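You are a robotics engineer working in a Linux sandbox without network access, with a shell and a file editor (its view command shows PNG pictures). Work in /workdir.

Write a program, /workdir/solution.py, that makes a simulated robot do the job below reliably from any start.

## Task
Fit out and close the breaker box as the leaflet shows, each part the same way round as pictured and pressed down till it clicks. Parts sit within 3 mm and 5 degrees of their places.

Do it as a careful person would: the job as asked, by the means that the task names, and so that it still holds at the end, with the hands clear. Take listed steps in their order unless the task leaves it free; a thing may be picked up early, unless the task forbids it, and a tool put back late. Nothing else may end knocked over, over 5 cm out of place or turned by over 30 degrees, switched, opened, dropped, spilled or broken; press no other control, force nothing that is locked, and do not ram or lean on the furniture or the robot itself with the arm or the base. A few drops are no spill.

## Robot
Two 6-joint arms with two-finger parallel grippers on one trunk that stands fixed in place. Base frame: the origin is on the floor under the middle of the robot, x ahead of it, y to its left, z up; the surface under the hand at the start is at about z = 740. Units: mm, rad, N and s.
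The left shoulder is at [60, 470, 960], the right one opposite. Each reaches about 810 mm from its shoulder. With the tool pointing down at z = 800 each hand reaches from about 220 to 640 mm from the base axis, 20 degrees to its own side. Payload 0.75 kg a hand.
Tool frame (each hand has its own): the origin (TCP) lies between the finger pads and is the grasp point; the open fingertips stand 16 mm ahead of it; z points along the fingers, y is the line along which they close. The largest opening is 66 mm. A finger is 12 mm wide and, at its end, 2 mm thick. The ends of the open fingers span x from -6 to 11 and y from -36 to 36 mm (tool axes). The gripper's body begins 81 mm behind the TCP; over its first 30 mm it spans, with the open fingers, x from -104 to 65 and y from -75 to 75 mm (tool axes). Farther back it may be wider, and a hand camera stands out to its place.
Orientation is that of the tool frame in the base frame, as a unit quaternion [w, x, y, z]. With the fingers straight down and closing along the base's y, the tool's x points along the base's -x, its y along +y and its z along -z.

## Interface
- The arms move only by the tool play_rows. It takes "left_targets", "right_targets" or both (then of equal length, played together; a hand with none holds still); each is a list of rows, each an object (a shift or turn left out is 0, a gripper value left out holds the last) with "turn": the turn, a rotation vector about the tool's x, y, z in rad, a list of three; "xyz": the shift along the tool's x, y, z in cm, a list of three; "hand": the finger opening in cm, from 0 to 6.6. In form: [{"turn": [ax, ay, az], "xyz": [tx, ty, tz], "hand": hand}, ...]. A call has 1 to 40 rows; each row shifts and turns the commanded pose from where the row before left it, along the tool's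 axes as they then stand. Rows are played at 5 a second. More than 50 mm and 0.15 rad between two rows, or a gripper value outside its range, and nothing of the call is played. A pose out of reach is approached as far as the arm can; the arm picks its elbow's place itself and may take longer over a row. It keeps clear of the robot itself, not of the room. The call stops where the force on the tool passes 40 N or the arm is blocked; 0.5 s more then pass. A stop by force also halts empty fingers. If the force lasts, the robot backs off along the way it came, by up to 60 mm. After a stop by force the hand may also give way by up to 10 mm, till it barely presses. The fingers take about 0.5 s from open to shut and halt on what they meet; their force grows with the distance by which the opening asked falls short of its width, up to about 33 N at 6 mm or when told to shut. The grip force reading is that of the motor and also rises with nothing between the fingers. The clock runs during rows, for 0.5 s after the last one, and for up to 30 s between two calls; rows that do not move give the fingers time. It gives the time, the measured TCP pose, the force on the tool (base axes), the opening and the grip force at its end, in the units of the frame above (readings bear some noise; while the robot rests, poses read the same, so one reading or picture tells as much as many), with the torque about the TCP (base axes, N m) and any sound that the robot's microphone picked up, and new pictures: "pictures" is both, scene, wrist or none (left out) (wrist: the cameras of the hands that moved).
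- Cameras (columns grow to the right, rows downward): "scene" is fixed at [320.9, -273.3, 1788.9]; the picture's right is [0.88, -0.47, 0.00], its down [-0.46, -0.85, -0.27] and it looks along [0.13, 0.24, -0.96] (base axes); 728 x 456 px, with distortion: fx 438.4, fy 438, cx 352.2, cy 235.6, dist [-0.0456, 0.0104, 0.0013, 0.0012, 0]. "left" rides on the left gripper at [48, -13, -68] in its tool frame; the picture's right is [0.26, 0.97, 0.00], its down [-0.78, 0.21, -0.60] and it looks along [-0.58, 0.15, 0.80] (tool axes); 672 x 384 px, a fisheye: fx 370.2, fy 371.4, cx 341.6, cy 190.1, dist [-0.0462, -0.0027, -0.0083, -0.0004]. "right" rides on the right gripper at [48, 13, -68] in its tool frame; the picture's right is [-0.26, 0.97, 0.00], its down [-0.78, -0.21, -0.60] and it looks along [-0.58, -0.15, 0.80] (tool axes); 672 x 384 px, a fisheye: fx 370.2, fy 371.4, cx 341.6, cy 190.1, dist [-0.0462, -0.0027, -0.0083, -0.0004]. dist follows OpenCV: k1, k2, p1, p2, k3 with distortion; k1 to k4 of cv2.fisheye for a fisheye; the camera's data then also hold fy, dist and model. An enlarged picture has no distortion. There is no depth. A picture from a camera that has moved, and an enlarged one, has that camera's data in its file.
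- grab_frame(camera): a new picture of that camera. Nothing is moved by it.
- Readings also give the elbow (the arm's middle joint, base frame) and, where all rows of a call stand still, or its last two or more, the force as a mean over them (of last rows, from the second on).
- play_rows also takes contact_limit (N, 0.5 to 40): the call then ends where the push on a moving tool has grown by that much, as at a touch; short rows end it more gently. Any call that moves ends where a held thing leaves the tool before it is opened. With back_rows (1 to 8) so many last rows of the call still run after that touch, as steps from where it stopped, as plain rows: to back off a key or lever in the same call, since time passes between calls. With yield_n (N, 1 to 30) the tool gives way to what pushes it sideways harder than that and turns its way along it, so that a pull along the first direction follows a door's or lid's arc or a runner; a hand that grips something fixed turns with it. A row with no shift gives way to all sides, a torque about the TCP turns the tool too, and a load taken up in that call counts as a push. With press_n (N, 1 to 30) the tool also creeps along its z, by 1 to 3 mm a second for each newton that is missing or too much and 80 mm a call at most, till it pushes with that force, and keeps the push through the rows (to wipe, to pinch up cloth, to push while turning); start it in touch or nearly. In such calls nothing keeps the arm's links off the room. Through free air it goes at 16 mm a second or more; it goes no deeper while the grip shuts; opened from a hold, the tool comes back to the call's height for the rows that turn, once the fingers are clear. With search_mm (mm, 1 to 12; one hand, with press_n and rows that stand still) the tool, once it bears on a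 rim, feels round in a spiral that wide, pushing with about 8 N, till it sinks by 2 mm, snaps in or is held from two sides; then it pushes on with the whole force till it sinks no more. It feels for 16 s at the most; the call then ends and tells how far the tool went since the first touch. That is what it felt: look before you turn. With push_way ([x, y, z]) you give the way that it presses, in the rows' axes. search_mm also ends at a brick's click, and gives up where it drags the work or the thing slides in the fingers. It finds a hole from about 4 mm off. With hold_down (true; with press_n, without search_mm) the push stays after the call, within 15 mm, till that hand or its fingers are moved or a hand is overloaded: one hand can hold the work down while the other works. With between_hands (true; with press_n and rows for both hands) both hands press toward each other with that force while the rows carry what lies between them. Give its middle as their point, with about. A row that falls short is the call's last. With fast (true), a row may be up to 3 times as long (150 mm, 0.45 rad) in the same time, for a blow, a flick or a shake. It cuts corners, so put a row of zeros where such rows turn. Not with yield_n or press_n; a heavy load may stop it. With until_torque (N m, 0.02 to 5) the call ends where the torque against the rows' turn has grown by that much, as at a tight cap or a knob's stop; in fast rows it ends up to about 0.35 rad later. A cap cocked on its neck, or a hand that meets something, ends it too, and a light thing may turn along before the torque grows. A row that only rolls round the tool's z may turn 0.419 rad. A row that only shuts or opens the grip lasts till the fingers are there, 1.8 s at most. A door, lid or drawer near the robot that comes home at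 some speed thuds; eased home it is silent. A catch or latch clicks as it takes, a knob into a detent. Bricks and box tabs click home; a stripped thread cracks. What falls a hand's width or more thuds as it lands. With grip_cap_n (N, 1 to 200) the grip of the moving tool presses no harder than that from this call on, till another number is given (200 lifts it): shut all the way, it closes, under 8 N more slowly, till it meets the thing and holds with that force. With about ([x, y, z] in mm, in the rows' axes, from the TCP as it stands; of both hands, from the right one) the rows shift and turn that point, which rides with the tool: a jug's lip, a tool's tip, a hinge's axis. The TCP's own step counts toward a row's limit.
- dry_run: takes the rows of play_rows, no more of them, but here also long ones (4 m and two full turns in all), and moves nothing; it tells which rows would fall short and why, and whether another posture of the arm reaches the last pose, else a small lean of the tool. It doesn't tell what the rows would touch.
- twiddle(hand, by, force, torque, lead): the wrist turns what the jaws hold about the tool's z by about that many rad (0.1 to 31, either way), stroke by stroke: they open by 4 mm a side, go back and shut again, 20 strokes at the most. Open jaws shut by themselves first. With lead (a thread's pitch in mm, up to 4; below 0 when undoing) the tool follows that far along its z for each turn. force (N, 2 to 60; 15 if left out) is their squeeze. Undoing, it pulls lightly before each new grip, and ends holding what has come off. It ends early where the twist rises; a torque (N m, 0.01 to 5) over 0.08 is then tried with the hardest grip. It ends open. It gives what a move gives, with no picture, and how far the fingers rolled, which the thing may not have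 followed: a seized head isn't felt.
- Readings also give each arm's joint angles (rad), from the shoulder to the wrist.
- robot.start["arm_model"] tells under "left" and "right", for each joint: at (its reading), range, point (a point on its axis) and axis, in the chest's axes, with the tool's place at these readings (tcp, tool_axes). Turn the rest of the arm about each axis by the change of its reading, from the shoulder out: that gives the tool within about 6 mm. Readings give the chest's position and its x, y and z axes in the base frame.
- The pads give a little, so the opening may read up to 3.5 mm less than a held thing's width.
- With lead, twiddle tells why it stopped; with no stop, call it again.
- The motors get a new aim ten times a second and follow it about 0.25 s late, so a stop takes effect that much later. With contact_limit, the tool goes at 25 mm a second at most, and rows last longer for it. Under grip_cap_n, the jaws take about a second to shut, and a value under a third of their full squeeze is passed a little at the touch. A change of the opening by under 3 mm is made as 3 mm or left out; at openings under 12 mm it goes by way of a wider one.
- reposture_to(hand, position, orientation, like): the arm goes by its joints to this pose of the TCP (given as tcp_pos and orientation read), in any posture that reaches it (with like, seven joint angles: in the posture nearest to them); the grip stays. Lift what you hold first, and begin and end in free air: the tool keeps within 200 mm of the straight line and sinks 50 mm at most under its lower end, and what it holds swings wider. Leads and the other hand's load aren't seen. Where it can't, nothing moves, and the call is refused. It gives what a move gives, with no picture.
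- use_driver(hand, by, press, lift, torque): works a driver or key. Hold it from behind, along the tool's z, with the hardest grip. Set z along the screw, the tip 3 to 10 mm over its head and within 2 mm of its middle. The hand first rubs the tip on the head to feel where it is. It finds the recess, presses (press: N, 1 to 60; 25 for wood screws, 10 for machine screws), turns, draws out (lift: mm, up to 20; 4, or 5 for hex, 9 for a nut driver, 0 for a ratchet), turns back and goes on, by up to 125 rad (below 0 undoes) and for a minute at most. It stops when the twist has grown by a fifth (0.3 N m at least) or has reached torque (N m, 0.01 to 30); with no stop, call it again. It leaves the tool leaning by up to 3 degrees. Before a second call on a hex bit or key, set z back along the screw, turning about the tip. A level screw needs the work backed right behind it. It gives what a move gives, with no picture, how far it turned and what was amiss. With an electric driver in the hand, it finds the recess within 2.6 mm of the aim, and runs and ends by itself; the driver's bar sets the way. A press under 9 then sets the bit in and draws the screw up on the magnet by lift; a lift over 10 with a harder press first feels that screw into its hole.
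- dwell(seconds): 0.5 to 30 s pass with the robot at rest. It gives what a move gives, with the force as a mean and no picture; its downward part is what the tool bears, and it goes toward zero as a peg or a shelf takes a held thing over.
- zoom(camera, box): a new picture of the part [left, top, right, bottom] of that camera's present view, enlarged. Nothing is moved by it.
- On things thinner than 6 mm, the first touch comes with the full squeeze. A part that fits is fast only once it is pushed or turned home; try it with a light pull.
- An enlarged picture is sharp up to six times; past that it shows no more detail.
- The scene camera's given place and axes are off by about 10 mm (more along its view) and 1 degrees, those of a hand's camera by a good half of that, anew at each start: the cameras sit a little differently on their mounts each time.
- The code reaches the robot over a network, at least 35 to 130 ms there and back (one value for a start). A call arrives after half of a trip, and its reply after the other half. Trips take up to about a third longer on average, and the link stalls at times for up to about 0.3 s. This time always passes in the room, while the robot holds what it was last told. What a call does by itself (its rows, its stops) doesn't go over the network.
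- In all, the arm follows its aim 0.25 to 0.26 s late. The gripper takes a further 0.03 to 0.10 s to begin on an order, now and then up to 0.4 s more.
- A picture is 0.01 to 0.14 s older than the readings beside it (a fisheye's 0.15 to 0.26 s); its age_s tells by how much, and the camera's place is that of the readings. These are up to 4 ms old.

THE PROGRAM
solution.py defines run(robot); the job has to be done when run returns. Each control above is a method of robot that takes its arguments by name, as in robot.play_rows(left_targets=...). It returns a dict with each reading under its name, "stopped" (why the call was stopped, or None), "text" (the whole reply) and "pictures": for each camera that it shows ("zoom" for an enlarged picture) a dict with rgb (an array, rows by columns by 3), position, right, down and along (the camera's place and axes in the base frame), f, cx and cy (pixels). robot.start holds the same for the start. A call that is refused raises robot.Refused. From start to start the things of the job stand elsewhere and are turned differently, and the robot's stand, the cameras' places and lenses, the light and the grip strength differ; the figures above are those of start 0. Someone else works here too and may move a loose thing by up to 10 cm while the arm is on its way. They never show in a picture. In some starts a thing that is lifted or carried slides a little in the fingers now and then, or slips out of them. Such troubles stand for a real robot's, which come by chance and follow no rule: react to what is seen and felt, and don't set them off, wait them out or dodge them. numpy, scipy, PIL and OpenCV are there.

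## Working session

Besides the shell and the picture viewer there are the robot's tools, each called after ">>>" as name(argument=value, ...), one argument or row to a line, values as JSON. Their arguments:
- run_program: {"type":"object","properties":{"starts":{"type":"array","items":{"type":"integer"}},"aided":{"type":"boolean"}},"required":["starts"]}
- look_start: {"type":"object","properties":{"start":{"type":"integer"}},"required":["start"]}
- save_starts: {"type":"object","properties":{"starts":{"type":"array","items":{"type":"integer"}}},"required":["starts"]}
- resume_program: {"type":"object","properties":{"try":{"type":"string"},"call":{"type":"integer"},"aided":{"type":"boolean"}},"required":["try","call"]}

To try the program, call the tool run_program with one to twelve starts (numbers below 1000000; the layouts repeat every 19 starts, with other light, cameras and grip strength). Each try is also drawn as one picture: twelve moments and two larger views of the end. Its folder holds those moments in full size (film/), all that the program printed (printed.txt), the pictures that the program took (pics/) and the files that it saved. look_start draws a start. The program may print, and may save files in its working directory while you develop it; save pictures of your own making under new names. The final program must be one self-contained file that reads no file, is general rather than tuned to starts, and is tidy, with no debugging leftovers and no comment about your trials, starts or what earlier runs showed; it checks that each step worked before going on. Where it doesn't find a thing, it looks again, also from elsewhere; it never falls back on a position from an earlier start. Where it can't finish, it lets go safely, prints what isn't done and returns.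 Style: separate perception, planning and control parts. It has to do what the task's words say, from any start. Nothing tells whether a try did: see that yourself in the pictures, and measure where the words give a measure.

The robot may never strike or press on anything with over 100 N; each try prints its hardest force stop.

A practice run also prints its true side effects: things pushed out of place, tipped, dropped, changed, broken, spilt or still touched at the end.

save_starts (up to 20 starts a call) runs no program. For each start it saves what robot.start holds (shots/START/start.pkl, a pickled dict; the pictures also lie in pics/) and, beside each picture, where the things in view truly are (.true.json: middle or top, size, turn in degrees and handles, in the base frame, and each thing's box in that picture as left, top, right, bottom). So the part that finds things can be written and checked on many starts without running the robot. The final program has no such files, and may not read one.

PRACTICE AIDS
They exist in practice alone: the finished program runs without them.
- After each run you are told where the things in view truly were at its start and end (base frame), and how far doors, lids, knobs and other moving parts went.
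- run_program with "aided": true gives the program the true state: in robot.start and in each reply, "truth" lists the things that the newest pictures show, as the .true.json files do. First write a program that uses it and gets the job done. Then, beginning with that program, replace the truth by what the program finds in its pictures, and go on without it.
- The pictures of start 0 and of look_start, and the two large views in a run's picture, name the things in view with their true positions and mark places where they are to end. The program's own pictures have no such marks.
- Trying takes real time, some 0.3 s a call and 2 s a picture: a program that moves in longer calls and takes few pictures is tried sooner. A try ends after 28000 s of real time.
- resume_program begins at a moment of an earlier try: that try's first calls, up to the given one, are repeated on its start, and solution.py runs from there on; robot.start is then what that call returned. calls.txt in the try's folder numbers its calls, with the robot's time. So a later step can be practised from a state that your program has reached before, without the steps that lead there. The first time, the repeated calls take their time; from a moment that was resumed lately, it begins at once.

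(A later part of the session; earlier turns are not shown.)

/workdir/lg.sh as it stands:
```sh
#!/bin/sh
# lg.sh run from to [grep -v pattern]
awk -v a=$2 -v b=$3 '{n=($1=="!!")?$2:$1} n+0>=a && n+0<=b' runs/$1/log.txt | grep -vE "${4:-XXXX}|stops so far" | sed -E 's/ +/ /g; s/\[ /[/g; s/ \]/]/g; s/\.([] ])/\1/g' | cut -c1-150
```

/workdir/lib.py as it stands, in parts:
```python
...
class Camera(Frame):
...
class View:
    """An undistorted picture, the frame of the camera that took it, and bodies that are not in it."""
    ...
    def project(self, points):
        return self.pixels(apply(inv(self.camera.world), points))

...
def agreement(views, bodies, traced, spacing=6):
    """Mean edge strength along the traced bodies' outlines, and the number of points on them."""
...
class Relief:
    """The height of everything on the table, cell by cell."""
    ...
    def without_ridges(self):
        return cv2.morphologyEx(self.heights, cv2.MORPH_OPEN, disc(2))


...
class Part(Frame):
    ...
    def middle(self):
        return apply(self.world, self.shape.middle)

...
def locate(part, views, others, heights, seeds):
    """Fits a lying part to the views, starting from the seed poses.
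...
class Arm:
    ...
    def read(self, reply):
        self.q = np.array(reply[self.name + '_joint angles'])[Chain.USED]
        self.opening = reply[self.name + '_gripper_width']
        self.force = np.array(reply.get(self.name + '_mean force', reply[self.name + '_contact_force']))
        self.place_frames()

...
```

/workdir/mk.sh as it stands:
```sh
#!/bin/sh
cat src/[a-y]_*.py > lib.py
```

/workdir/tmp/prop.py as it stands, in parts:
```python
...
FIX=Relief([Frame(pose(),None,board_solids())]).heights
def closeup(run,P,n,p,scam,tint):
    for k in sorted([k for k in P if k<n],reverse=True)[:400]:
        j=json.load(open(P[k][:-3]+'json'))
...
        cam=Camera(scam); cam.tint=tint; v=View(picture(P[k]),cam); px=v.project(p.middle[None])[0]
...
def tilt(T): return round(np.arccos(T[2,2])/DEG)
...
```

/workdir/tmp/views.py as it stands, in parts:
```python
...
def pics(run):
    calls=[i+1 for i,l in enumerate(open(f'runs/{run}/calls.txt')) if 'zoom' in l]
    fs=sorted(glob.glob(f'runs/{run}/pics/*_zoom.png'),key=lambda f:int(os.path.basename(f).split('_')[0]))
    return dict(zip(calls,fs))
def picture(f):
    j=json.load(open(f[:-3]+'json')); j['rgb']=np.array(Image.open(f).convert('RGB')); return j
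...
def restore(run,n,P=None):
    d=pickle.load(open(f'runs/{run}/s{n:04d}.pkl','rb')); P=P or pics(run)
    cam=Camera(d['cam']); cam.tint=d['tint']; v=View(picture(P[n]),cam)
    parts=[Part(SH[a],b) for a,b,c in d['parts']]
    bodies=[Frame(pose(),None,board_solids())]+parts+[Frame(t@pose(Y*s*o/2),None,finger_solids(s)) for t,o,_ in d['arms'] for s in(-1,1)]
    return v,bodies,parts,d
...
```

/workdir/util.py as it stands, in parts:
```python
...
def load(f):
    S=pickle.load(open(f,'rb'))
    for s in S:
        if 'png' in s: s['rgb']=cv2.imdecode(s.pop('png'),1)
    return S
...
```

```bash
cd /workdir && cat src/i_skills.py
```

```text
# ======================================================================================
# Control: handling things
# ======================================================================================

class Hands:
    """The skills of the two arms, of which one works at a time while the other rests."""

    def __init__(self, scene):
        self.scene, self.arms = scene, scene.arms

    def look(self, arm, base_doubt=1):
        arm.send([arm.aim])
        view = glance(self.scene, arm, base_doubt)
        if arm.load and arm.opening < 3:
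            raise Setback(f'the {arm.load.shape.name} slipped out')
        if arm.load and in_sight(self.scene, arm.load, view):
            self.inspect(arm.load, view)
        trace('  carrying', arm.load, view, '' if in_sight(self.scene, arm.load, view) else 'HIDDEN') if arm.load else 0
        return view

    def inspect(self, part, view):
        """Sees how a part sits in the fingers, and that it is the one that was meant."""
        refit_held(self.scene, part, view)
        if part.shape is BUSBAR:
            check_way_round(self.scene, part, view)
        elif (shape := kind_by_lever(self.scene, part, view)) is not part.shape:
            self.scene.rename(part, shape)
            raise Setback(f'the {shape.name} was taken by mistake')

    def travel(self, arm, goal, opening=None, lowest=30):
        up, down = Room(self.scene.relief()).route(arm, goal, arm.opening if opening is None else opening, lowest)
        if opening is not None and len(up) > 1:
            arm.swing(up[1:])
        arm.swing((up[1:] if opening is None else []) + down[:1] + down, opening)
        with contextlib.suppress(arm.robot.Refused):
            arm.sync()
        trace('travel', arm.name, arm.miss(goal, TIP), 'reach', arm.model.solve(goal)[1])

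    def rest(self, working=None):
        for arm in self.arms:
            if arm is not working and not arm.at_rest:
                self.travel(arm, arm.model.forward(arm.home), lowest=150)

    def hover(self, arm, tool, opening=None, least=0):
        """Brings the hand to a safe height over a pose, and returns that height."""
        self.rest(arm)
        height = max(least, Room(self.scene.relief()).headroom(tool, arm.opening if opening is None else opening, arm.load))
        goal = within_reach(arm, shifted(tool, height * Z), LONGEST_REACH + 4)
        shift, turn = apart(arm.tool, goal)
        if shift < 20 and turn < 12 * DEG:
            arm.glide(goal, opening=opening)
        else:
            self.travel(arm, goal, opening, 150 if arm.at_rest else 30)
        return height

    def look_round(self, arm, sights):
        """Views from the hand's camera; a sight is the fingertips' place, bearing, lean and roll, as for the left arm."""
        self.rest(arm)
        for point, bearing, lean, roll in sights:
            tool = leaning_tool(np.multiply(point, (1, arm.side, 1)), bearing * arm.side, lean, roll * arm.side)
            arm.swing([arm.joints_for(within_reach(arm, tool, 570))])
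            yield self.look(arm)

    def calibrate(self, arm):
        """Shows the board to the hand's camera from several sides."""
        sights = [((-20, 60, 190), -30, 0, 0), ((0, 20, 130), -45, 25, 60), ((0, 60, 120), -45, 20, -70),
                  ((-40, 250, 150), 0, 0, 0), ((-40, 120, 170), -20, 15, 30), ((0, 150, 150), -30, 25, -30)]
        if not any(len(arm.model.sightings) >= 4 for _ in self.look_round(arm, 2 * sights)):
            raise Setback(f"the {arm.name} hand's camera does not find the board")

    def search_for(self, shape):
        """Looks over the table with the hands' cameras for a part that the scene camera does not show."""
        sights = [((x, y, 210), 0, 0, 0) for x, y in ((80, 340), (80, 170), (60, 20), (-130, 60), (-130, 300))]
        self.scene.discover_best(view for arm in self.arms for view in self.look_round(arm, sights))
        if self.scene.missing(shape):  # It is nowhere else, so the places in doubt get another chance.
            self.scene.phantoms = []

    def close_on(self, arm, tool, width):
        """Goes down to a grasp from above it and shuts the fingers."""
        arm.settle(shifted(tool, arm.miss(tool, TIP)[2] * Z), TIP, (1.5, 1.5, 5), 5)
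        arm.glide(shifted(tool, 7 * Z), 5)
        arm.lower(tool, TIP, 0)
        if arm.miss(tool, TIP)[2] < 5:
            arm.settle(tool, TIP, (1.3, 1.3, 1.5), 5)
        trace('at grasp', arm.miss(tool, TIP), arm.force)
        if np.linalg.norm(arm.miss(tool, TIP)) > 4.5:
            raise Setback('the fingers were held up')
        opening, reached = arm.opening, arm.tool
        arm.grip(0)
        trace('gripped', width, arm.opening, arm.miss(tool, TIP))
        if not -3.5 < arm.opening - width < 2:
            failure = Empty if arm.opening < 1 else Setback
            arm.grip(opening)
            raise failure('the fingers did not take hold as planned')
        return reached

    def approach(self, part, transfer):
        """Goes to a lying part and looks at it from there.  Returns the hold to take it with."""
        scene, hold = self.scene, transfer.take(part.world)
        for _ in range(4):
            if np.isinf(hold.cost):
                break
            arm, tool = hold.arm, part.world @ hold.grasp
            self.hover(arm, tool, transfer.room.opening(tool, hold.width), 30)
            view = self.look(arm)
            hands = [frame for a in self.arms for frame in a.fingers + a.links]
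            if not (part.close_up and scene.relocate(part, [view, View(part.close_up, scene.camera, hands)])
                    or scene.relocate(part, [view])):
                trace('  absent', part, view)
                scene.dismiss(part)
                raise Setback(f'the {part.shape.name} is not where it was')
            part.local = part.shape.nearest(part.local, tool @ inv(hold.grasp))
            if part.shape is BUSBAR:
                check_way_round(scene, part, view)
            hold = transfer.take(part.world, hold)
            trace('  lying', part, view, hold.arm.name, hold.width, hold.cost)
            shift, turn = apart(tool, part.world @ hold.grasp)
            if hold.arm is arm and shift < 15 and turn < 25 * DEG and np.isfinite(hold.cost):
                return hold
        part.missed.append(hold.grasp)
        raise Setback(f'there is no hold on the {part.shape.name}')

    def pick(self, part, transfer):
        """Lifts a part.  Returns the hold as it has turned out."""
        arm, grasp, width, cost = self.approach(part, transfer)
        tool = part.world @ grasp
        opening = transfer.room.opening(tool, width)
        if abs(opening - arm.opening) > 3 or apart(arm.tool, tool)[1] > 4 * DEG:
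            self.hover(arm, tool, opening)
        part.missed.append(grasp)
        try:
            reached = self.close_on(arm, tool, width)
        except Empty:
            self.scene.dismiss(part)
            raise
        slack = difference(tool @ pose(TIP), reached @ pose(TIP)) * (1, 0, 1, 0, 1, 0)
        part.parent, part.local = arm.hand, pose(TIP) @ inv(nudged(grasp @ pose(TIP), slack))
        arm.load, part.close_up, part.gripped, part.missed = part, None, part.local, []
        self.lift(arm, part)
        before = part.local  # DEV
        self.look(arm)
        trace('  shift in hand', difference(inv(before) @ pose(TIP), inv(part.local) @ pose(TIP)) / np.r_[1, 1, 1, DEG, DEG, DEG])
        shift, turn = apart(grasp @ pose(TIP), inv(part.local) @ pose(TIP))
        return Hold(arm, grasp if shift < 3 and turn < 5 * DEG else inv(part.local), width, cost)

    def lift(self, arm, part):
        """Raises what the fingers have taken; a part that proves fast in the base is left there."""
        start = arm.tool
        seats = [pose(place) for shape, place in LEAFLET if shape is part.shape
                 and np.linalg.norm(apply(self.scene.base.local, place + shape.middle) - part.middle) < 6]
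        for height in (15, 30) if seats else (30,):
            arm.glide(shifted(start, height * Z), 6)
            trace('  lifted', height, arm.miss(start, TIP))
            if seats and arm.miss(start, TIP)[2] < height - (5 if part.shape.radius < 40 else 9):
                arm.glide(start, 4)
                part.parent, part.local, part.fast = self.scene.base, seats[0], True
                self.let_go(arm, part)
                raise Setback(f'the {part.shape.name} is fast in its seat')

    def let_go(self, arm, part):
        """Opens the fingers round a part and lifts them clear."""
        arm.grip(Room(self.scene.relief(part)).opening(arm.tool, arm.opening + 1))
        if part.parent is arm.hand:
            part.attach(None)
        arm.load = None
        try:
            self.withdraw(arm)
        except Stopped:  # The robot may take the parting for a slip.
            self.withdraw(arm)

    def withdraw(self, arm):
        height = Room(self.scene.relief()).headroom(arm.tool, arm.opening, arm.load)
        arm.glide(within_reach(arm, shifted(arm.tool, height * Z), LONGEST_REACH + 4), 8)

    def give_up(self, arm):
        """Lowers any load onto what is beneath it, lets go and takes the hand clear."""
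        if arm.load:
            drop = Room(self.scene.relief()).gap_below(arm.tool, arm.opening, arm.load)
            with contextlib.suppress(Stopped):
                arm.glide(shifted(arm.tool, -max(drop, 0) * Z), 4)
            arm.load.attach(None)
        arm.load = None
        arm.grip(arm.opening + 12)
        self.withdraw(arm)

    def put_away(self, arm):
        """Puts down what a hand still holds, opens it and takes it clear."""
        part = arm.load
        if part and arm.opening < 3:
            self.scene.parts.remove(part)
            part = arm.load = None
        arm.relax()
        if not part:
            arm.grip(max(arm.opening + 4, 14))
        self.withdraw(arm)
        if part:
            self.look(arm)
            hold = Hold(arm, inv(part.local), arm.opening + 1, 0)
            self.set_down(arm, Room(self.scene.relief()).nearest_place(part, hold))

    def check_hold(self, arm, place):
        """Sees that the load, as it now sits in the fingers, can still be brought to a place (a frame)."""
        goal = place.world @ inv(arm.load.local)
        turn = apart(arm.tool, goal)[1]
        cramped = turn > 12 * DEG and np.isinf(Room(self.scene.relief()).costs(goal[None], arm.opening)).any()
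        trace('  TURNED', turn / DEG, cramped) if turn > 12 * DEG else 0
        if turn > 60 * DEG or cramped or np.isinf(posture_costs(arm, goal, 0.3)):
            raise Setback(f'the {arm.load.shape.name} has turned in the fingers')

    def line_up(self, arm, place, offset, within):
        """Holds the load at an offset from a place (a frame), as seen by the hand's camera."""
        for _ in range(3):
            goal = shifted(place.world, offset) @ inv(arm.load.local)
            arm.settle(goal, arm.load.local[:3, 3], np.maximum(within, (2, 2, 3)), 4)
            self.look(arm)
            self.check_hold(arm, place)
            before, goal = goal, shifted(place.world, offset) @ inv(arm.load.local)
            if apart(before, goal)[0] < 3:
                break
        arm.settle(goal, arm.load.local[:3, 3], within, 8)
        trace('lined up', arm.miss(goal, arm.load.local[:3, 3]))

    def set_down(self, arm, place):
        part = arm.load
        height = self.hover(arm, place @ inv(part.local))
        self.line_up(arm, Frame(place), height * Z, (0.6, 0.6, 3) if part.shape is BUSBAR else (2, 2, 4))
        goal, point = place @ inv(part.local), apply(part.local, part.shape.middle)
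        if part.shape is BUSBAR:
            arm.work_in(goal, point)
        else:
            arm.lower(goal, point, 1.5)
        arm.relax()
        self.let_go(arm, part)
        part.local = shifted(place, (part.middle - apply(place, part.shape.middle)) * (1, 1, 0))

    def seems_seated(self, arm, seat):
        self.look(arm)
        middle = pose(arm.load.shape.middle)
        error = difference(seat.world @ middle, arm.load.world @ middle)
        trace('  seated?', error / np.r_[1, 1, 1, DEG, DEG, DEG])
        return (abs(error) < (1.3, 1.8, 3, 6 * DEG, 4 * DEG, 4 * DEG)).all()

    def check_base(self, arm):
        """Looks where the base is, which slides easily when a part rubs on it."""
        self.scene.find_base()
        self.look(arm, 2)

    def push_in(self, arm, seat, gap, in_row, clicks):
        """Lowers the load a gap off a seat, slides it up to that and presses.  Returns whether it went in."""
        part = arm.load
        goal, point = seat.world @ inv(part.local), part.local[:3, 3]
        circled = arm.work_in(shifted(goal, gap), point)
        if arm.miss(goal, point)[2] > 4:
            return False
        if arm.clicks == clicks and in_row and (circled or gap.any()):
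            if circled:  # A part stays where it clicks, and the busbar needs a row without gaps.
                self.check_base(arm)
                goal, point = seat.world @ inv(part.local), part.local[:3, 3]
                trace('  re-aimed', arm.miss(goal, point), rotvec(goal @ inv(arm.tool)) / DEG)
                shift, turn = apart(arm.tool, goal)
                if shift > 15 or turn > 12 * DEG:
                    return False
            arm.slide(goal, point)
        arm.press(goal, point, FIRST_PUSHES.get(part.shape, 30) + 4 * min(part.refusals, 2), clicks)
        if arm.clicks <= clicks and arm.miss(goal, point)[2] < -arm.DEEPEST:
            raise Setback(f'the {part.shape.name} gave way in the fingers')
        return True

    def insert(self, arm, seat):
        """Presses the load into its seat (a frame in the base) and lets go.  Returns False, still holding it, if it cannot."""
        part, shape, clicks, pops = arm.load, arm.load.shape, arm.clicks, len(arm.pops)
        lead = np.array(LEAD_INS.get(shape, MODULE_LEAD_IN))
        aside = lead * (1, 1, 0)
        height = self.hover(arm, shifted(seat.world, aside) @ inv(part.local))
        if height > lead[2] + 10 and aside.any() or height > lead[2] + 20:
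            self.line_up(arm, seat, aside + height * Z, (1.5, 1.5, 5))
        biases = PLATE_BIASES if shape is PLATE else ROW_BIASES if aside.any() else BIASES
        # Nothing guides the first plate down: it is lowered a little off its neighbour and then slid up to it.
        gap = -2 * Y * (shape is PLATE and all(p.shape is not PLATE for p in self.scene.fitted()))
        for bias in np.roll(biases, -part.tries, 0):
            part.tries += 1
            self.check_hold(arm, seat)
            arm.glide(shifted(seat.world, lead + 3 * Z) @ inv(part.local), 8)
            self.line_up(arm, seat, lead[2] * Z + 0.25 * aside + bias + gap / 2, (0.8, 0.8, 2.5))
            went_in = self.push_in(arm, Frame(shifted(seat.local, bias), seat.parent), gap, aside.any(), clicks)
            refused = arm.clicks == clicks and len(arm.pops) == pops
            part.refusals += went_in and refused
            stubborn = part.refusals > 2 and shape is not PLATE
            if arm.clicks > clicks or went_in and (not refused or shape is COVER or stubborn and self.seems_seated(arm, seat)):
                part.parent, part.local = seat.parent, seat.local
                self.let_go(arm, part)
                return True
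            arm.relax()
            arm.glide(shifted(arm.tool, (lead[2] + 3 - (part.world - seat.world)[2, 3]) * Z), 5)
            self.check_base(arm)
            if went_in and shape is ENTRY or shape is PLATE:  # A plate may have rolled in the fingers unseen.
                break
        return False

    def press_home(self, part, spot):
        """Presses on a spot of a seated part with the fingertips, where they can get at it."""
        arm, tool, _, cost = plan_touch(self.scene, apply(part.world, spot))
        if np.isfinite(cost):
            height, clicks = self.hover(arm, tool, 0), arm.clicks
            self.look(arm)
            arm.settle(shifted(tool, height * Z), TIP, (1, 1, 4), 6)
            arm.lower(tool, TIP, 7)
            arm.press(tool, TIP, 33, clicks)
            self.withdraw(arm)

    def nudge(self, transfer):
        """Pushes a part a little way with the fingertips, to where it is easier to take."""
        arm, tool, stroke = plan_nudge(self.scene, transfer)
        height = self.hover(arm, tool, 0)
        self.look(arm)
        arm.settle(shifted(tool, height * Z), TIP, (2, 2, 5), 4)
        arm.glide(shifted(tool, 7 * Z), 5)
        arm.lower(tool, TIP, 0)
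        arm.glide(shifted(tool, stroke), 3)
        arm.glide(shifted(tool, stroke - 8 * unit(stroke)), 4)
        self.withdraw(arm)

    def drag_base(self, station):
        """Takes the base by its front and slides it to a station; the front is raised over the nest's rim."""
        scene, base = self.scene, self.scene.base
        handle = next((p for p in scene.parts if p.shape is COVER and p.parent is base), base)
        arm, grasp, width, cost = plan_base_hold(scene, handle, station)
        if np.isinf(cost):
            raise Setback('there is no hold on the base')
        self.hover(arm, handle.world @ grasp, width + 14, 40)
        self.look(arm)
        self.close_on(arm, handle.world @ grasp, width)
        grasp = inv(base.local) @ handle.world @ grasp
        grasp = shifted(grasp, arm.miss(base.local @ grasp, TIP) * (0, 1, 1))
        outward = base.local[0, 3] - station[0, 3]
        goal = shifted(station, -X if 1.5 < outward < 10 else 1.5 * X)
        way = [tipped(base.local, 7), tipped(goal, 7)] if outward > 10 else [tipped(goal, 5 if outward < -10 else 2)]
        try:
            arm.haul(np.array(way + [goal]) @ grasp)
        finally:
            base.local = shifted(station, arm.miss(station @ grasp, TIP) * X)
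        arm.relax()
        arm.grip(width + 12)
        arm.glide(within_reach(arm, shifted(arm.tool, 60 * Z)), 8)
        view = self.look(arm, 3)
        trace('  dragged', base, view)
```

```bash
cd /workdir && cat src/j_job.py
```

```text
# ======================================================================================
# The job
# ======================================================================================

class Job:
    """Works through the leaflet, and picks up the thread again after a setback."""

    ATTEMPTS = 12

    def __init__(self, robot):
        self.robot, self.scene = robot, Scene(robot)
        self.hands = Hands(self.scene)
        self.open_lines = dict.fromkeys(LEAFLET)  # each with the station at which it is to be done
        self.handled, self.tried, self.clicks_waived = set(), set(), 0
        self.troubles = (Setback, robot.Refused, ValueError, IndexError, cv2.error)  # the last three: a useless picture

    def prepare(self):
        scene, arms = self.scene, [Arm(self.robot, name) for name in ('left', 'right')]
        for arm in arms:
            arm.stand_aside()
        if not any(scene.find_board() > 0.2 for _ in range(3)):
            raise Setback('the board is not to be seen')
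        for arm in arms:
            arm.anchor(scene.robot_pose)
        scene.arms += arms
        scene.survey()
        for arm in arms:
            self.persist(self.hands.calibrate, arm)
        self.open_lines = plan_stations(scene)

    def carry(self, transfer, hold=None):
        """Takes a part, by way of other places if need be, till a hand holds it fit for a goal."""
        part = transfer.part
        self.handled.add(part)
        if not hold and (np.isinf(transfer.cost) or len(part.missed) > 2):
            try:
                self.hands.nudge(transfer)
            finally:
                self.scene.dismiss(part)
            raise Setback(f'the {part.shape.name} had to be pushed free')
        for _ in range(6):
            hold = hold or self.hands.pick(part, transfer)
            place, final = transfer.put(hold)
            trace('put', final, place[:3, 3], place[2, :3])
            if final:
                return hold.arm, place
            self.hands.set_down(hold.arm, place)
            hold = None
        raise Setback(f'the {part.shape.name} cannot be turned the right way')

    def move_base(self, station):
        scene = self.scene
        for _ in range(3):
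            scene.find_base()
            shift, turn = apart(scene.base.local, station)
            if shift < 2.5 and turn < 0.9 * DEG if station is STATIONS[0] else shift < 9 and turn < 4 * DEG:
                return
            for _ in scene.loose():
                if not (transfer := plan_clearing(scene, station, self.open_lines)):
                    break
                self.hands.set_down(*self.carry(transfer))
            self.hands.drag_base(station)
        raise Setback('the base does not go where it should')

    def get_ready(self, line):
        """Checks what lies where and brings the base within reach.  Returns the transfer for the line."""
        scene, shape = self.scene, line[0]
        if scene.strays(scene.overview()) or not scene.loose(shape):
            self.take_stock()
        if not scene.loose(shape) or scene.missing(shape) and shape in self.tried:
            self.hands.search_for(shape)
        if not scene.loose(shape):
            raise Setback(f'no {shape.name} is to be seen')
        self.move_base(self.open_lines[line])
        transfer = plan_fitting(scene, line, scene.base.local)
        if np.isinf(transfer.cost) and (station := plan_other_station(scene, line)) is not None:
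            self.open_lines[line] = station
            self.move_base(station)
            transfer = plan_fitting(scene, line, scene.base.local)
        return transfer

    def fit(self, transfer, place):
        part, shape, hold = transfer.part, transfer.shape, None
        self.tried.add(shape)
        if abs(part.local[2, 2]) < 0.7 and not part.refusals:
            part.local = min(part.local @ shape.twins, key=lambda placed: transfer.take(placed).cost)
        for _ in range(2):
            arm, goal = self.carry(transfer, hold)
            refusals = part.refusals
            if self.hands.insert(arm, Frame(shape.nearest(pose(place), goal), self.scene.base)):
                return
            if shape is not ENTRY or part.refusals == refusals:
                break
            # A cable entry looks the same upside down, and only the missing click gives that away.
            part.local = part.gripped = part.local @ shape.twins[1]
            hold = Hold(arm, inv(part.local), arm.opening + 1, 0)
        part.missed.append(inv(part.local))
        raise Setback(f'the {shape.name} does not go home')

    def clicks_owed(self):
        """How many of the parts in the base have not clicked, or have popped out again."""
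        return len(self.scene.fitted()) - sum(arm.clicks for arm in self.scene.arms)

    def secure(self, part):
        """Presses on a part, and on those near which something has popped out, till all have clicked."""
        pops = [at for arm in self.scene.arms for at in arm.pops]
        others = [p for p in self.scene.fitted() if pops and p is not part]
        suspects = [part] + sorted(others, key=lambda p: np.linalg.norm(pops - p.middle, axis=1).min())
        for suspect in suspects[:3] + suspects + suspects[:3] if part.fast else suspects[:2] + suspects[:4]:
            for spot in PRESS_SPOTS.get(suspect.shape, MODULE_SPOTS):
                if self.clicks_owed() > self.clicks_waived:
                    self.hands.press_home(suspect, spot)
        if self.clicks_owed() > self.clicks_waived and not part.fast:
            part.attach(None)
            part.local = min(part.local @ part.shape.twins, key=lambda placed: placed[2, 2])
            self.handled.add(part)
            raise Setback(f'the {part.shape.name} does not click')
        self.clicks_waived = self.clicks_owed()
        trace('SETBACK clicks waived', self.clicks_waived) if self.clicks_waived else 0
        for arm in self.scene.arms:
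            arm.pops = []

    def do_line(self, line):
        place = line[1]
        while not self.scene.part_in(place):
            self.fit(self.get_ready(line), place)
        self.secure(self.scene.part_in(place))

    def free_hands(self):
        for arm in self.scene.arms:
            for _ in range(2):
                with contextlib.suppress(*self.troubles):
                    if not arm.at_rest:
                        self.hands.put_away(arm)
                    break
            else:
                trace('SETBACK giving up the load')
                self.hands.give_up(arm)

    def take_stock(self, afresh=False):
        self.free_hands()
        self.hands.rest()
        if afresh:
            self.scene.parts = [self.scene.base] + self.scene.fitted()
        self.scene.survey(self.handled)
        self.handled = set()

    def persist(self, step, *arguments):
        for attempt in range(self.ATTEMPTS):
            try:
                if attempt:
                    self.take_stock(afresh=attempt % 4 == 0)
                return step(*arguments)
            except self.troubles as setback:
                print('Setback:', setback)
                trace('SETBACK', setback, '' if isinstance(setback, Setback) else 'CRASH ' + traceback.format_exc())
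        raise Setback('too many setbacks')

    def work(self):
        for line in list(self.open_lines):
            trace('=====', self, line[0].name)
            self.persist(self.do_line, line)
            del self.open_lines[line]

    def finish(self):
        """Puts the base back into its nest, sees that the cover has stayed on, and takes the hands clear."""
        self.move_base(STATIONS[0])
        if not self.open_lines and (cover := self.scene.part_in(dict(LEAFLET)[COVER])):
            self.secure(cover)
        self.hands.rest()

    def tidy_up(self):
        """Ends the job, done or not.  Returns whether the base is in its nest and the hands are clear."""
        trace('=====', self, 'nest')
        try:
            if self.open_lines:
                self.persist(self.free_hands)
            self.persist(self.finish)
            return True
        except Setback:
            with contextlib.suppress(*self.troubles):
                self.free_hands()
                self.hands.rest()
            return False


def run(robot):
    cv2.setNumThreads(1)
    job = Job(robot)
    try:
        job.prepare()
        job.work()
    except job.troubles as setback:
        print(f'Giving up: {setback}.')
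    tidy = not job.scene.arms or job.tidy_up()
    undone = [f'fitting the {shape.name}' for shape, place in LEAFLET
              if (shape, place) in job.open_lines or not job.scene.part_in(place)]
    undone += ['getting every fitted part to click'] * (job.clicks_owed() > 0) + ['tidying up'] * (not tidy)
    print('Not done: ' + ', '.join(undone) if undone else 'The breaker box is fitted out and closed.')
```

```bash
cd /workdir && cat tmp/views.py tmp/prop.py; for r in 044_start159 044_start178 050_start197 052_start216 056_start254; do grep -B2 -E "(lying|absent) <main" runs/$r/log.txt | cut -c1-170| head -3; done; ls runs/061_start292/*.pkl
```

```text
from lib import *
import pickle,json,glob,os,re
from PIL import Image
np.set_printoptions(precision=2,suppress=True,linewidth=170)
def pics(run):
    calls=[i+1 for i,l in enumerate(open(f'runs/{run}/calls.txt')) if 'zoom' in l]
    fs=sorted(glob.glob(f'runs/{run}/pics/*_zoom.png'),key=lambda f:int(os.path.basename(f).split('_')[0]))
    return dict(zip(calls,fs))
def picture(f):
    j=json.load(open(f[:-3]+'json')); j['rgb']=np.array(Image.open(f).convert('RGB')); return j
SH={s.name:s for s in LARGEST_FIRST}
def restore(run,n,P=None):
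    d=pickle.load(open(f'runs/{run}/s{n:04d}.pkl','rb')); P=P or pics(run)
    cam=Camera(d['cam']); cam.tint=d['tint']; v=View(picture(P[n]),cam)
    parts=[Part(SH[a],b) for a,b,c in d['parts']]
    bodies=[Frame(pose(),None,board_solids())]+parts+[Frame(t@pose(Y*s*o/2),None,finger_solids(s)) for t,o,_ in d['arms'] for s in(-1,1)]
    return v,bodies,parts,d
import lib,sys,time
class U(pickle.Unpickler):
    def find_class(s,m,n):
        if n=='Spy' or 'Refused' in n: return type('Spy',(Exception,) if n!='Spy' else (),{})
        if n=='shape_named': return SH.get
        if m.startswith('<') or m in('solution','__main__'): return getattr(lib,n)
        return super().find_class(m,n)
def job(run,n): return U(open(f'runs/{run}/job{n}.pkl','rb')).load()
exec(open('tmp/views.py').read())
import lib; lib.trace=lambda *a:0
FIX=Relief([Frame(pose(),None,board_solids())]).heights
def closeup(run,P,n,p,scam,tint):
    for k in sorted([k for k in P if k<n],reverse=True)[:400]:
        j=json.load(open(P[k][:-3]+'json'))
        if j['position'][2]<1500 or j['f']<2000: continue
        cam=Camera(scam); cam.tint=tint; v=View(picture(P[k]),cam); px=v.project(p.middle[None])[0]
        if np.linalg.norm(px-np.array(v.rgb.shape[1::-1])/2)<130: return v
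def tilt(T): return round(np.arccos(T[2,2])/DEG)
def trial(run,P,n,shape,ns):
    v,bodies,parts,d=restore(run,n,P); ds=pickle.load(open(f'runs/{run}/s{ns:04d}.pkl','rb'))
    T=[t for t,o,own in d['arms'] if own][0]
    p=min([p for p in parts if p.shape is shape],key=lambda p:np.linalg.norm(p.middle-apply(T,TIP)))
    others=[b for b in bodies if b is not p]; H=Relief([q for q in parts if q is not p],FIX).without_ridges()
    c=closeup(run,P,n,p,ds['cam'],ds['tint']); out=[]; start=p.local
    for views in ([v,c],[v],[c]) if c else ([v],):
        p.local=start; t0=time.time(); f=locate(p,views,others,H,np.array([start]*5))[0]; a=agreement(views,bodies,[p],4)[0]; m0=p.middle; t=tilt(p.local); t1=time.time()
        e,p.local=propped_fit(p,[Evidence(x,others) for x in views],others,H)
        out.append(f'{a:.2f} t{t} -> {e:.2f} t{tilt(p.local)} {p.middle.round().astype(int)}')
    print(run,n,shape.name[:6],' | '.join(out),f'{time.time()-t1:.1f}s')
if __name__=='__main__' and len(sys.argv)==1:
    P=pickle.load(open('tmp/P060.pkl','rb'))
    for n,ns in ((746,645),(772,765),(802,795),(832,825),(1159,1153),(1211,1204)): trial('060_start277',P,n,BLACK_BREAKER,741)
218 glance left 0.48 109 [-0.5  1.1 -0.2] base [54.4 -0.7 -0. ] [-0.1  0.2 -0.2]
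218   fit [0.9 1. ] [0.7 0.9] [1.  0.9] [0.7 1. ] 0.46
218   lying <main sw [102. 324.  38.] t1/0 err [ 0.3 -0.1  0.1] dy-0> v218 left 35.80 0.51
226   fit [0.8 1. ] [0.4 0.9] [1.  0.9] [0.6 0.9] 0.41
226   fit [0.8] [0.7] [1.] [0.6] 0.40
226   lying <main sw [102. 324.  38.] t0/0 err [0.3 0.4 0.4] dy-0> v226 left 35.80 0.50
340 glance left 0.52 100 [-2.3 -2.  -2. ] base [53.9  0.9  0.1] [0.  0.1 0.1]
340   fit [1.] [0.8] [1.] [0.7] 0.33
340   lying <main sw [103. 324.  38.] t3/0 err [ 2.4  0.2 -0.2] dy-3> v340 left 35.80 0.30
584 glance left 0.53 101 [-0.1 -0.  -0.5] base [54.3 -0.6  0. ] [-0.1  0.  -0. ]
584   fit [1. 1.] [0.7 0.9] [1.  0.9] [0.7 1. ] 0.48
584   lying <main sw [102. 324.  38.] t1/0 err [-0.  -0.2 -0.5] dy-0> v584 left 35.80 0.56
runs/061_start292/job430.pkl
runs/061_start292/job70.pkl
runs/061_start292/s0019.pkl
runs/061_start292/s0041.pkl
runs/061_start292/s0072.pkl
runs/061_start292/s0079.pkl
runs/061_start292/s0094.pkl
runs/061_start292/s0095.pkl
runs/061_start292/s0097.pkl
runs/061_start292/s0102.pkl
runs/061_start292/s0117.pkl
runs/061_start292/s0127.pkl
runs/061_start292/s0137.pkl
runs/061_start292/s0147.pkl
runs/061_start292/s0160.pkl
runs/061_start292/s0171.pkl
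runs/061_start292/s0178.pkl
runs/061_start292/s0185.pkl
runs/061_start292/s0196.pkl
runs/061_start292/s0202.pkl
runs/061_start292/s0207.pkl
runs/061_start292/s0212.pkl
runs/061_start292/s0219.pkl
runs/061_start292/s0222.pkl
runs/061_start292/s0236.pkl
runs/061_start292/s0237.pkl
runs/061_start292/s0239.pkl
runs/061_start292/s0244.pkl
runs/061_start292/s0259.pkl
runs/061_start292/s0281.pkl
runs/061_start292/s0283.pkl
runs/061_start292/s0288.pkl
runs/061_start292/s0303.pkl
runs/061_start292/s0313.pkl
runs/061_start292/s0323.pkl
runs/061_start292/s0333.pkl
runs/061_start292/s0346.pkl
runs/061_start292/s0355.pkl
runs/061_start292/s0362.pkl
runs/061_start292/s0369.pkl
runs/061_start292/s0380.pkl
runs/061_start292/s0388.pkl
runs/061_start292/s0393.pkl
runs/061_start292/s0398.pkl
runs/061_start292/s0405.pkl
runs/061_start292/s0408.pkl
runs/061_start292/s0422.pkl
runs/061_start292/s0423.pkl
runs/061_start292/s0425.pkl
runs/061_start292/s0430.pkl
runs/061_start292/s0434.pkl
```

```bash
cd /workdir && ./lg.sh 061_start294 68 260 "fit \[|travel|fingers" | head -90
```

```text
69 base? 0.56 0.52 [-0.3 -0.2 -0] <base [55 -0 19] t0> v69
77 glance left 0.51 853 [0.7 0.3 -0.4] base [55 0.4 -0] [-0 0 0]
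80 lower 4.43 [-1.2 0.2 2.1] [-4.7 4.1 3.1]
80 lower 2.21 [-1.2 0.2 2.1] [-4.7 4.1 3.1]
81 lower 0.00 [0.6 -0 0.6] [-3.3 2.9 4.2]
81 at grasp [0.6 -0 0.6] [-3.3 2.9 4.2]
82 gripped 3.00 2.80 [0.5 -0.3 0.8]
83 haul [0 0 0] [-0.6 1.4 -3.3] [-16.1 11.6 2.3] 2.80
84 haul [0.4 -0.8 2] [0.5 -0.4 1.1] [20.1 -12.6 -10.6] 2.80
86 haul [0.4 -0.8 2] [19 4.3 4.6] [20.4 -13.8 -11.3] 3.10
87 haul [-3.6 -3.4 -0.8] [17.5 5.8 4.7] [23.7 -14.7 -9.9] 2.80
88 haul [-7.6 -6.9 -3.6] [16.1 6.1 5.2] [22.5 -11.5 -3.2] 2.80
89 haul [-11.6 -10.5 -6.8] [16.4 6.9 6.3] [25.5 -11.9 0.9] 2.80
90 haul [-15 -14.5 -10.5] [15.4 7.4 6.4] [20.8 -4.7 10.9] 2.80
91 haul [-15 -15 -14.4] [15.9 9.5 4.7] [18.8 -2.8 13.2] 2.80
92 haul [-15 -15 -15] [17.2 10.1 10.7] [22 -5.7 6.9] 2.80
93 haul [-15 -15 -15] [17.6 10.3 10.2] [11 2.8 19.5] 2.80
94 haul [-15 -15 -15] [17.1 10.4 9.1] [13.5 1.1 17.7] 2.80
95 haul [-15 -15 -15] [18.4 11.7 9.2] [15.5 2.1 18.9] 2.80
96 haul [-15 -15 -15] [18.1 11.6 8.8] [13.5 2.2 16.5] 2.80
97 haul [-15 -15 -15] [18.4 11.5 8.6] [13.8 2.9 18.3] 2.80
102 glance left 0.36 882 [0.7 0.4 -0.5] base [-27.1 1.5 5.3] [0.1 3.4 1.7]
102 dragged <base [-26 1 24] t3/5 err [5 -14.5 -3.8] dy-1> v102
103 base? 0.37 0.52 [-5.2 15.2 1.3] <base [-31 16 26] t4/5 err [0 0.4 -2.5] dy-0> v103
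107 glance left 0.41 761 [-0.2 -0.2 -1.7] base [-31.3 16.9 6.7] [1 4.1 2.5]
109 lower 4.52 [0.9 -0.6 4.8] [-1.2 0.1 3.1]
110 lower 2.26 [0.3 -0 1] [-8.6 8.9 1.4]
110 lower 0.00 [0.3 -0 1] [-8.6 8.9 1.4]
110 at grasp [0.3 -0 1] [-8.6 8.9 1.4]
111 gripped 3.00 2.80 [-0.2 0.4 0.4]
112 haul [0 0 0] [-1 0.4 -2.5] [-13.4 12 -0.4] 2.80
113 haul [0.6 -0.2 1.5] [1 -1.4 0.5] [-2.2 2.4 -7.4] 2.80
114 haul [0.6 -0.2 1.5] [16.1 9 1.8] [19.3 -14.7 -8.6] 2.80
115 haul [-3.4 -4.2 0.4] [14.4 8.8 1] [8.8 -3.8 -5.4] 2.80
116 haul [-7.4 -8.2 -0.2] [13.4 8.3 1.5] [13.6 -3.6 -3.3] 2.80
117 haul [-11.4 -12.2 -1.1] [13 5 2.9] [4.2 7.5 2.7] 2.80
118 haul [-15 -15 -2.8] [12 3.8 4.6] [15.4 -1.8 -6.7] 2.80
119 haul [-15 -15 -5.6] [11.5 4.2 2.4] [8.7 5.9 7.2] 2.80
120 haul [-15 -15 -7] [14.2 3 8.1] [22 -7.4 1.6] 2.80
121 haul [-15 -15 -11] [13.9 2.8 5.5] [14.2 -1.3 13.7] 2.80
122 haul [-15 -15 -14.3] [14.5 3.4 5.4] [18 -5.3 11] 2.80
123 haul [-15 -15 -15] [14.1 3.2 4.9] [20 -5.8 15.7] 2.80
124 haul [-15 -15 -15] [14.5 3.2 4.8] [22.3 -7.4 15] 2.80
125 haul [-15 -15 -15] [14.5 2.6 4.8] [7.5 6.2 12.2] 2.80
130 glance left 0.23 815 [1 -0.4 0.2] base [-33.5 2.4 5.7] [-0.1 2.6 1.4]
130 dragged <base [-33 2 25] t3/5 err [-1.7 -10.6 -3.5] dy-5> v130
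131 base? 0.43 0.51 [0.6 10.7 1.6] <base [-32 13 26] t3/5 err [-1.1 -0.1 -1.9] dy0> v131
135 glance left 0.39 786 [-0.5 0.2 -1.2] base [-30.9 13.1 7.2] [0.7 2.7 6]
138 lower 2.27 [-0 0.4 3.3] [-1.3 2.1 4]
139 lower 0.00 [-0.2 0.6 0.6] [-2.2 1.7 3.9]
139 at grasp [-0.2 0.6 0.6] [-2.2 1.7 3.9]
140 gripped 3.00 2.80 [-0.6 -0 -0.3]
141 haul [0 0 0] [-0.7 1.8 -2.9] [-11.3 11.6 -0.6] 2.80
142 haul [0.4 -1.1 1.7] [-0.7 0.8 -1] [-8.5 8.8 -2.2] 2.80
143 haul [0.4 -1.1 1.7] [14.6 6.6 0.9] [20.7 -15.7 -9.1] 2.80
144 haul [-3.6 -5 1.2] [14.2 6.6 1.7] [21.8 -15.5 -9.6] 2.80
145 haul [-7.6 -9 0.2] [13.5 5.2 3.2] [1.6 9 -0.5] 2.80
146 haul [-11.6 -12.1 -1.7] [12.7 5 3.7] [10.5 1.7 4.4] 2.80
147 haul [-15 -15 -3.9] [11.6 3.9 4.3] [21.7 -7.3 -4.5] 2.80
148 haul [-15 -15 -6.5] [10.7 2.6 5.9] [14.5 0.2 -1.9] 2.80
149 haul [-15 -15 -10.1] [12.1 1.8 8.9] [21.5 -7.2 2.8] 2.80
150 haul [-15 -15 -14.1] [11.5 2.6 6.8] [6 6.7 15.2] 2.80
151 haul [-15 -15 -15] [12.2 2.7 6.7] [11.4 0.8 18.6] 2.80
152 haul [-15 -15 -15] [11.6 2.3 6.6] [8.3 6.6 17.9] 2.80
153 haul [-15 -15 -15] [12 2.4 6.3] [7.5 7.8 20.5] 2.80
154 haul [-15 -15 -15] [11.6 2.1 5.9] [9.9 3.4 17] 2.80
159 glance left 0.21 825 [0.5 -0.4 -0.4] base [-36.5 1.8 5.9] [-0 2.6 0.5]
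159 dragged <base [-36 2 25] t3/5 err [-3.7 -10.2 -3.3] dy-5> v159
159 SETBACK the base does not go where it should 
173 board? 0.32 0.45 [2.8 0 -0] 0.03
174 base? 0.37 0.50 [5.7 10.6 1.8] <base [-29 12 26] t4> v174
189 survey v189 <cover [128 -292 31] t0/0 err [3.1 -0 1.3] dy0> <main sw [148 348 18] t90/90 err [2.4 -0.7 -0.1]> <safety [143 216 18] t90/90 err [3 -
190 stray? busbar 111 0.24
191 base? 0.53 0.50 [0.1 -0 0.1] <base [-29 12 27] t4> v191
191 SETBACK there is no hold on the base 
199 board? 0.47 0.47 [0.1 0 -0] 0.00
200 base? 0.53 0.50 [0.1 -0 0.1] <base [-29 12 27] t4> v200
200 survey v200 <cover [128 -292 31] t0/0 err [3.1 -0 1.3] dy0> <main sw [148 348 18] t90/90 err [2.4 -0.7 -0.1]> <safety [143 216 18] t90/90 err [3 -
201 stray? busbar 111 0.23
202 base? 0.53 0.50 [0.1 -0 0.1] <base [-29 12 27] t4> v202
202 SETBACK there is no hold on the base 
210 board? 0.47 0.47 [0.1 0 -0] 0.00
211 base? 0.53 0.50 [0.1 -0 0.1] <base [-29 12 27] t4> v211
211 survey v211 <cover [128 -292 31] t0/0 err [3.1 -0 1.3] dy0> <main sw [148 348 18] t90/90 err [2.4 -0.7 -0.1]> <safety [143 216 18] t90/90 err [3 -
212 stray? busbar 111 0.25
213 base? 0.53 0.50 [0.1 -0 0.1] <base [-29 12 27] t4> v213
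213 SETBACK there is no hold on the base 
221 board? 0.36 0.36 [0.1 -0 -0] 0.01
222 base? 0.52 0.49 [0.1 -0 0.1] <base [-29 12 27] t4> v222
241 survey v241 <cover [128 -292 31] t0/0 err [3 0.1 1.4] dy0> <main sw [148 348 18] t90/90 err [2.4 -0.6 -0.3]> <safety [143 216 18] t90/90 err [3 -0
```

View /workdir/runs/061_start294/v0103.jpg

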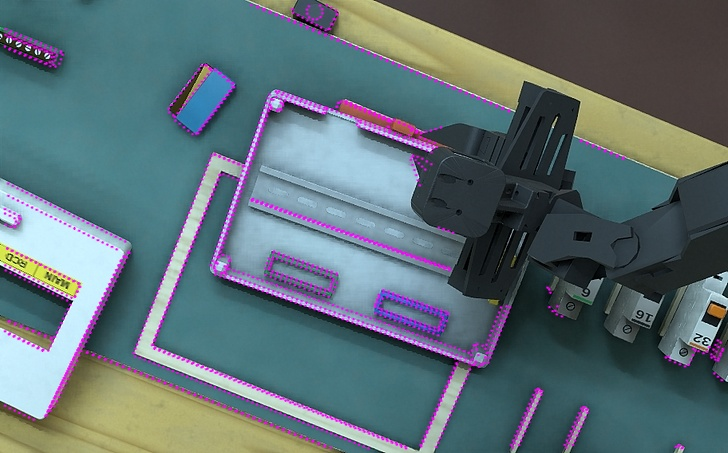

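```bash
cd /workdir && sed -n '/^def plan_clearing/,/^def /p;/^def plan_stations/,/^def /p;/^def plan_base_hold/,/^def /p;/^def plan_other_station/,/^def /p' src/g_plan.py; grep -n "STATIONS" src/*.py | head -4
```

```text
def plan_stations(scene):
    """For each line of the leaflet, where the base is to stand so that an arm reaches that place well."""
    costs = np.zeros((len(LEAFLET), len(STATIONS)))
    for column, station in enumerate(STATIONS):
        relief = Relief([Part(BASE, station)], scene.fixtures)
        for row, (shape, place) in enumerate(LEAFLET):
            goal = station @ pose(place)
            ways = Room(relief).fitting_costs(scene.arms, grasps_of(shape)._replace(caution=1.3), goal[None])
            best = np.sort(ways, axis=None)[:6]
            costs[row, column] = max(best[0], np.minimum(best, 12).mean())
            relief = Relief([Part(shape, goal)], relief.heights)
    trace('station costs', *costs.T.clip(0, 99).round().astype(int))
    costs = np.maximum(np.minimum(costs, 50) - 2, 0) ** 2 + (0, 0.05, 0.1, 1.5, 8)
    change = np.array([[6 * (a is not b) + 12 * (on_rails(a) != on_rails(b)) for a in STATIONS] for b in STATIONS])
    ways = [(cost, []) for cost in change[0]]
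    for row in costs:
        ways = [min((total + change[old, new] + row[new], way + [new]) for old, (total, way) in enumerate(ways))
                for new in range(len(STATIONS))]
    way = min((total + back, way) for back, (total, way) in zip(change[0], ways))[1]
    return {line: STATIONS[i] for line, i in zip(LEAFLET, way)}


def transfer_to_seat(scene, part, place, station):
def plan_other_station(scene, line):
    """A station next to where the base is at which a line can be done, or None."""
    nearest = sorted(STATIONS, key=lambda station: apart(station, scene.base.local)[0])[1:3]
    return next((station for station in nearest if np.isfinite(plan_fitting(scene, line, station).cost)), None)


def plan_clearing(scene, station, stations):
def plan_clearing(scene, station, stations):
    """A transfer that has to be made before the base goes to a station, or None.

    A part is moved if it lies in the base's way, or if it has to change hands and the base would leave no room for that.
    """
    for (shape, place), its_station in stations.items():
        for part in scene.loose(shape):
            in_the_way = swept_by_base(station, apply(part.world, shape.skin)[:, :2], 4).any()
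            if in_the_way or its_station is station and on_rails(station):
                later = transfer_to_seat(scene, part, place, station)
                if in_the_way or later.needs_both_hands():
                    places, onward, _ = later.detours
                    free = ~swept_by_base(scene.base.local, np.stack(apply_all(places, shape.skin)[:2], -1), 10).any(1)
                    places, onward = places[free], onward[free]
                    for slack in (2, 6, 15) + (np.inf,) * bool(in_the_way):
                        good = places[onward <= onward.min(initial=np.inf) + slack]
                        transfer = Transfer(Room(scene.relief(part)), scene.arms, part, good, False)
                        if np.isfinite(transfer.cost) or np.isinf(slack):
                            return transfer
    return None


def plan_base_hold(scene, handle, station):
def plan_base_hold(scene, handle, station):
    """A hold on the base, or on the cover on it, that serves both here and at the station."""
    grasps, costs = grasps_of(handle.shape), 0
    for base in (scene.base.local, station):
        carry = base @ inv(scene.base.local)
        fitted = [Part(p.shape, carry @ p.world) for p in scene.parts if scene.base in p.chain() and p is not handle]
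        room = Room(Relief(fitted, scene.relief(scene.base).heights))
        costs = costs + room.grasp_costs(scene.arms, grasps, carry @ handle.world[None])[0]
    return cheapest_hold(scene.arms, grasps, costs + 0.05 * abs(grasps.tips[:, 1]))


@functools.cache
def touches():
src/g_plan.py:307:STATIONS = [drawn_out(distance) for distance in (0, 40, 70, 110, 145)]  # at none can a cable entry catch on the rails
src/g_plan.py:312:    costs = np.zeros((len(LEAFLET), len(STATIONS)))
src/g_plan.py:313:    for column, station in enumerate(STATIONS):
src/g_plan.py:323:    change = np.array([[6 * (a is not b) + 12 * (on_rails(a) != on_rails(b)) for a in STATIONS] for b in STATIONS])
```

```bash
cd /workdir && ./mk.sh && cat > tmp/rail.py <<'E'
exec(open('tmp/prop.py').read().split("if __name__")[0])
run='061_start292'; P=pics(run)
for n,ns in ((79,41),(102,95),(244,237),(288,281),(430,423)):
    v,bodies,parts,d=restore(run,n,P); ds=pickle.load(open(f'runs/{run}/s{ns:04d}.pkl','rb'))
    p=[p for p in parts if p.shape.name.startswith('main')][0]
    others=[b for b in bodies if b is not p]; R=Relief([q for q in parts if q is not p],FIX)
    c=closeup(run,P,n,p,ds['cam'],ds['tint']); start=p.local; out=[]
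    for H in (R.without_ridges(),R.heights):
        for views in ([v,c],[v]):
            p.local=start; f=locate(p,views,others,H,np.array([start]*5))[0]
            out.append(f'{f:.2f}/{agreement(views[:1],others+[p],[p],4)[0]:.2f} {p.middle.round(1)} t{tilt(p.local)}')
    print(n,' | '.join(out))
E
python3 - < tmp/rail.py; grep -n "without_ridges" src/*.py | cut -c1-170; grep -n "STANDS" src/b_models.py | cut -c1-220
```

```text
src/e_search.py:43:    def without_ridges(self):
src/f_scene.py:147:        heights, evidence, finds = self.relief().without_ridges(), Evidence(view, self.bodies(), 2), []
src/f_scene.py:206:        fit = locate(part, views, others, self.relief(part).without_ridges(), np.array([before] * 5))[0]
45:STANDS = [(-65, 180 + 50 * i, 10) for i in range(5)] + [(75, 215, 19), (75, 345, 19)]  # x, y, half gap
55:                   for x, y, gap in STANDS]Traceback (most recent call last):
  File "<stdin>", line 10, in <module>
  File "/workdir/lib.py", line 1206, in locate
    shape, evidences = part.shape, [Evidence(view, others) for view in views]
                                    ~~~~~~~~^^^^^^^^^^^^^^
  File "/workdir/lib.py", line 953, in __init__
    self.view, self.step, self.grid = view, step, view.grid(step)
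                                                  ^^^^^^^^^
AttributeError: 'NoneType' object has no attribute 'grid'
```

```bash
cd /workdir && python3 - <<'E'
s=open('tmp/prop.py').read()
s=s.replace("j['f']<2000","j['f']<1200")
open('tmp/prop.py','w').write(s)
E
python3 - <<'E'
import os; os.chdir('/workdir')
exec(open('tmp/prop.py').read().split("if __name__")[0])
run='061_start292'; P=pics(run)
ds=pickle.load(open(f'runs/{run}/s0072.pkl','rb'))
for k in [k for k in P if 18<k<42]:
    j=json.load(open(P[k][:-3]+'json')); cam=Camera(ds['cam']); cam.tint=ds['tint']; v=View(picture(P[k]),cam)
    print(k,round(j['f']),v.project(np.array([[102,324,35.]]))[0],v.rgb.shape)
E
```

```text
19 1476 [-82.74 277.33] (453, 728, 3)
20 1330 [-355.5   371.67] (453, 728, 3)
21 2855 [351.82 218.93] (453, 728, 3)
22 2855 [ 78.02 383.93] (453, 728, 3)
23 2865 [ 132.52 -168.9 ] (453, 728, 3)
24 2864 [ 261.35 -204.67] (453, 728, 3)
25 2864 [ 261.35 -204.67] (453, 728, 3)
26 2843 [ 390.12 -237.18] (453, 728, 3)
27 2881 [-129.67  -93.23] (453, 728, 3)
28 2861 [ 387.54 -240.11] (453, 728, 3)
29 2843 [ 390.12 -237.18] (453, 728, 3)
30 2877 [   2.56 -134.66] (453, 728, 3)
31 2890 [-633.8   -88.35] (453, 728, 3)
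32 2835 [ 698.15 -123.52] (453, 728, 3)
33 2835 [704.25 -94.22] (453, 728, 3)
34 2837 [ 674.41 -218.99] (453, 728, 3)
35 2874 [-1098.19   193.71] (453, 728, 3)
36 2863 [-1327.74   259.56] (453, 728, 3)
37 2831 [727.99  19.21] (453, 728, 3)
38 2881 [-1100.97    20.37] (453, 728, 3)
39 2874 [-1259.09    68.61] (453, 728, 3)
40 2868 [-1434.71   123.16] (453, 728, 3)
41 2852 [-1621.86   237.  ] (453, 728, 3)
```

```bash
cd /workdir && sed -i 's/for n,ns in .*/for n,ns in ((79,72),(102,72),(244,72),(288,72),(430,72)):/' tmp/rail.py && python3 - < tmp/rail.py
```

```text
79 0.32/0.14 [102.4 324.1  35.5] t1 | 0.12/0.22 [107.7 330.7  36.8] t2 | 0.33/0.29 [101.5 323.4  38.6] t1 | 0.34/0.46 [102.5 324.   38.6] t1
102 0.33/0.19 [101.8 323.6  37.5] t1 | 0.11/0.20 [107.9 331.5  36.9] t2 | 0.33/0.19 [101.8 323.6  37.5] t1 | 0.35/0.47 [102.3 324.3  38.4] t0
244 0.32/0.14 [102.4 324.1  35.3] t1 | 0.10/0.19 [108.6 333.1  36.1] t3 | 0.35/0.25 [101.5 323.4  38.4] t1 | 0.34/0.47 [102.7 324.   38.6] t1
288 0.32/0.14 [102.4 324.1  35.6] t1 | 0.12/0.20 [108.  331.   36.6] t3 | 0.35/0.25 [101.5 323.4  38.4] t1 | 0.32/0.43 [102.4 324.3  38.4] t0
430 0.33/0.19 [101.7 323.5  37.7] t1 | 0.11/0.20 [107.7 328.8  36.8] t2 | 0.33/0.25 [101.5 323.4  38.4] t1 | 0.32/0.43 [102.6 324.   38.4] t1
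```

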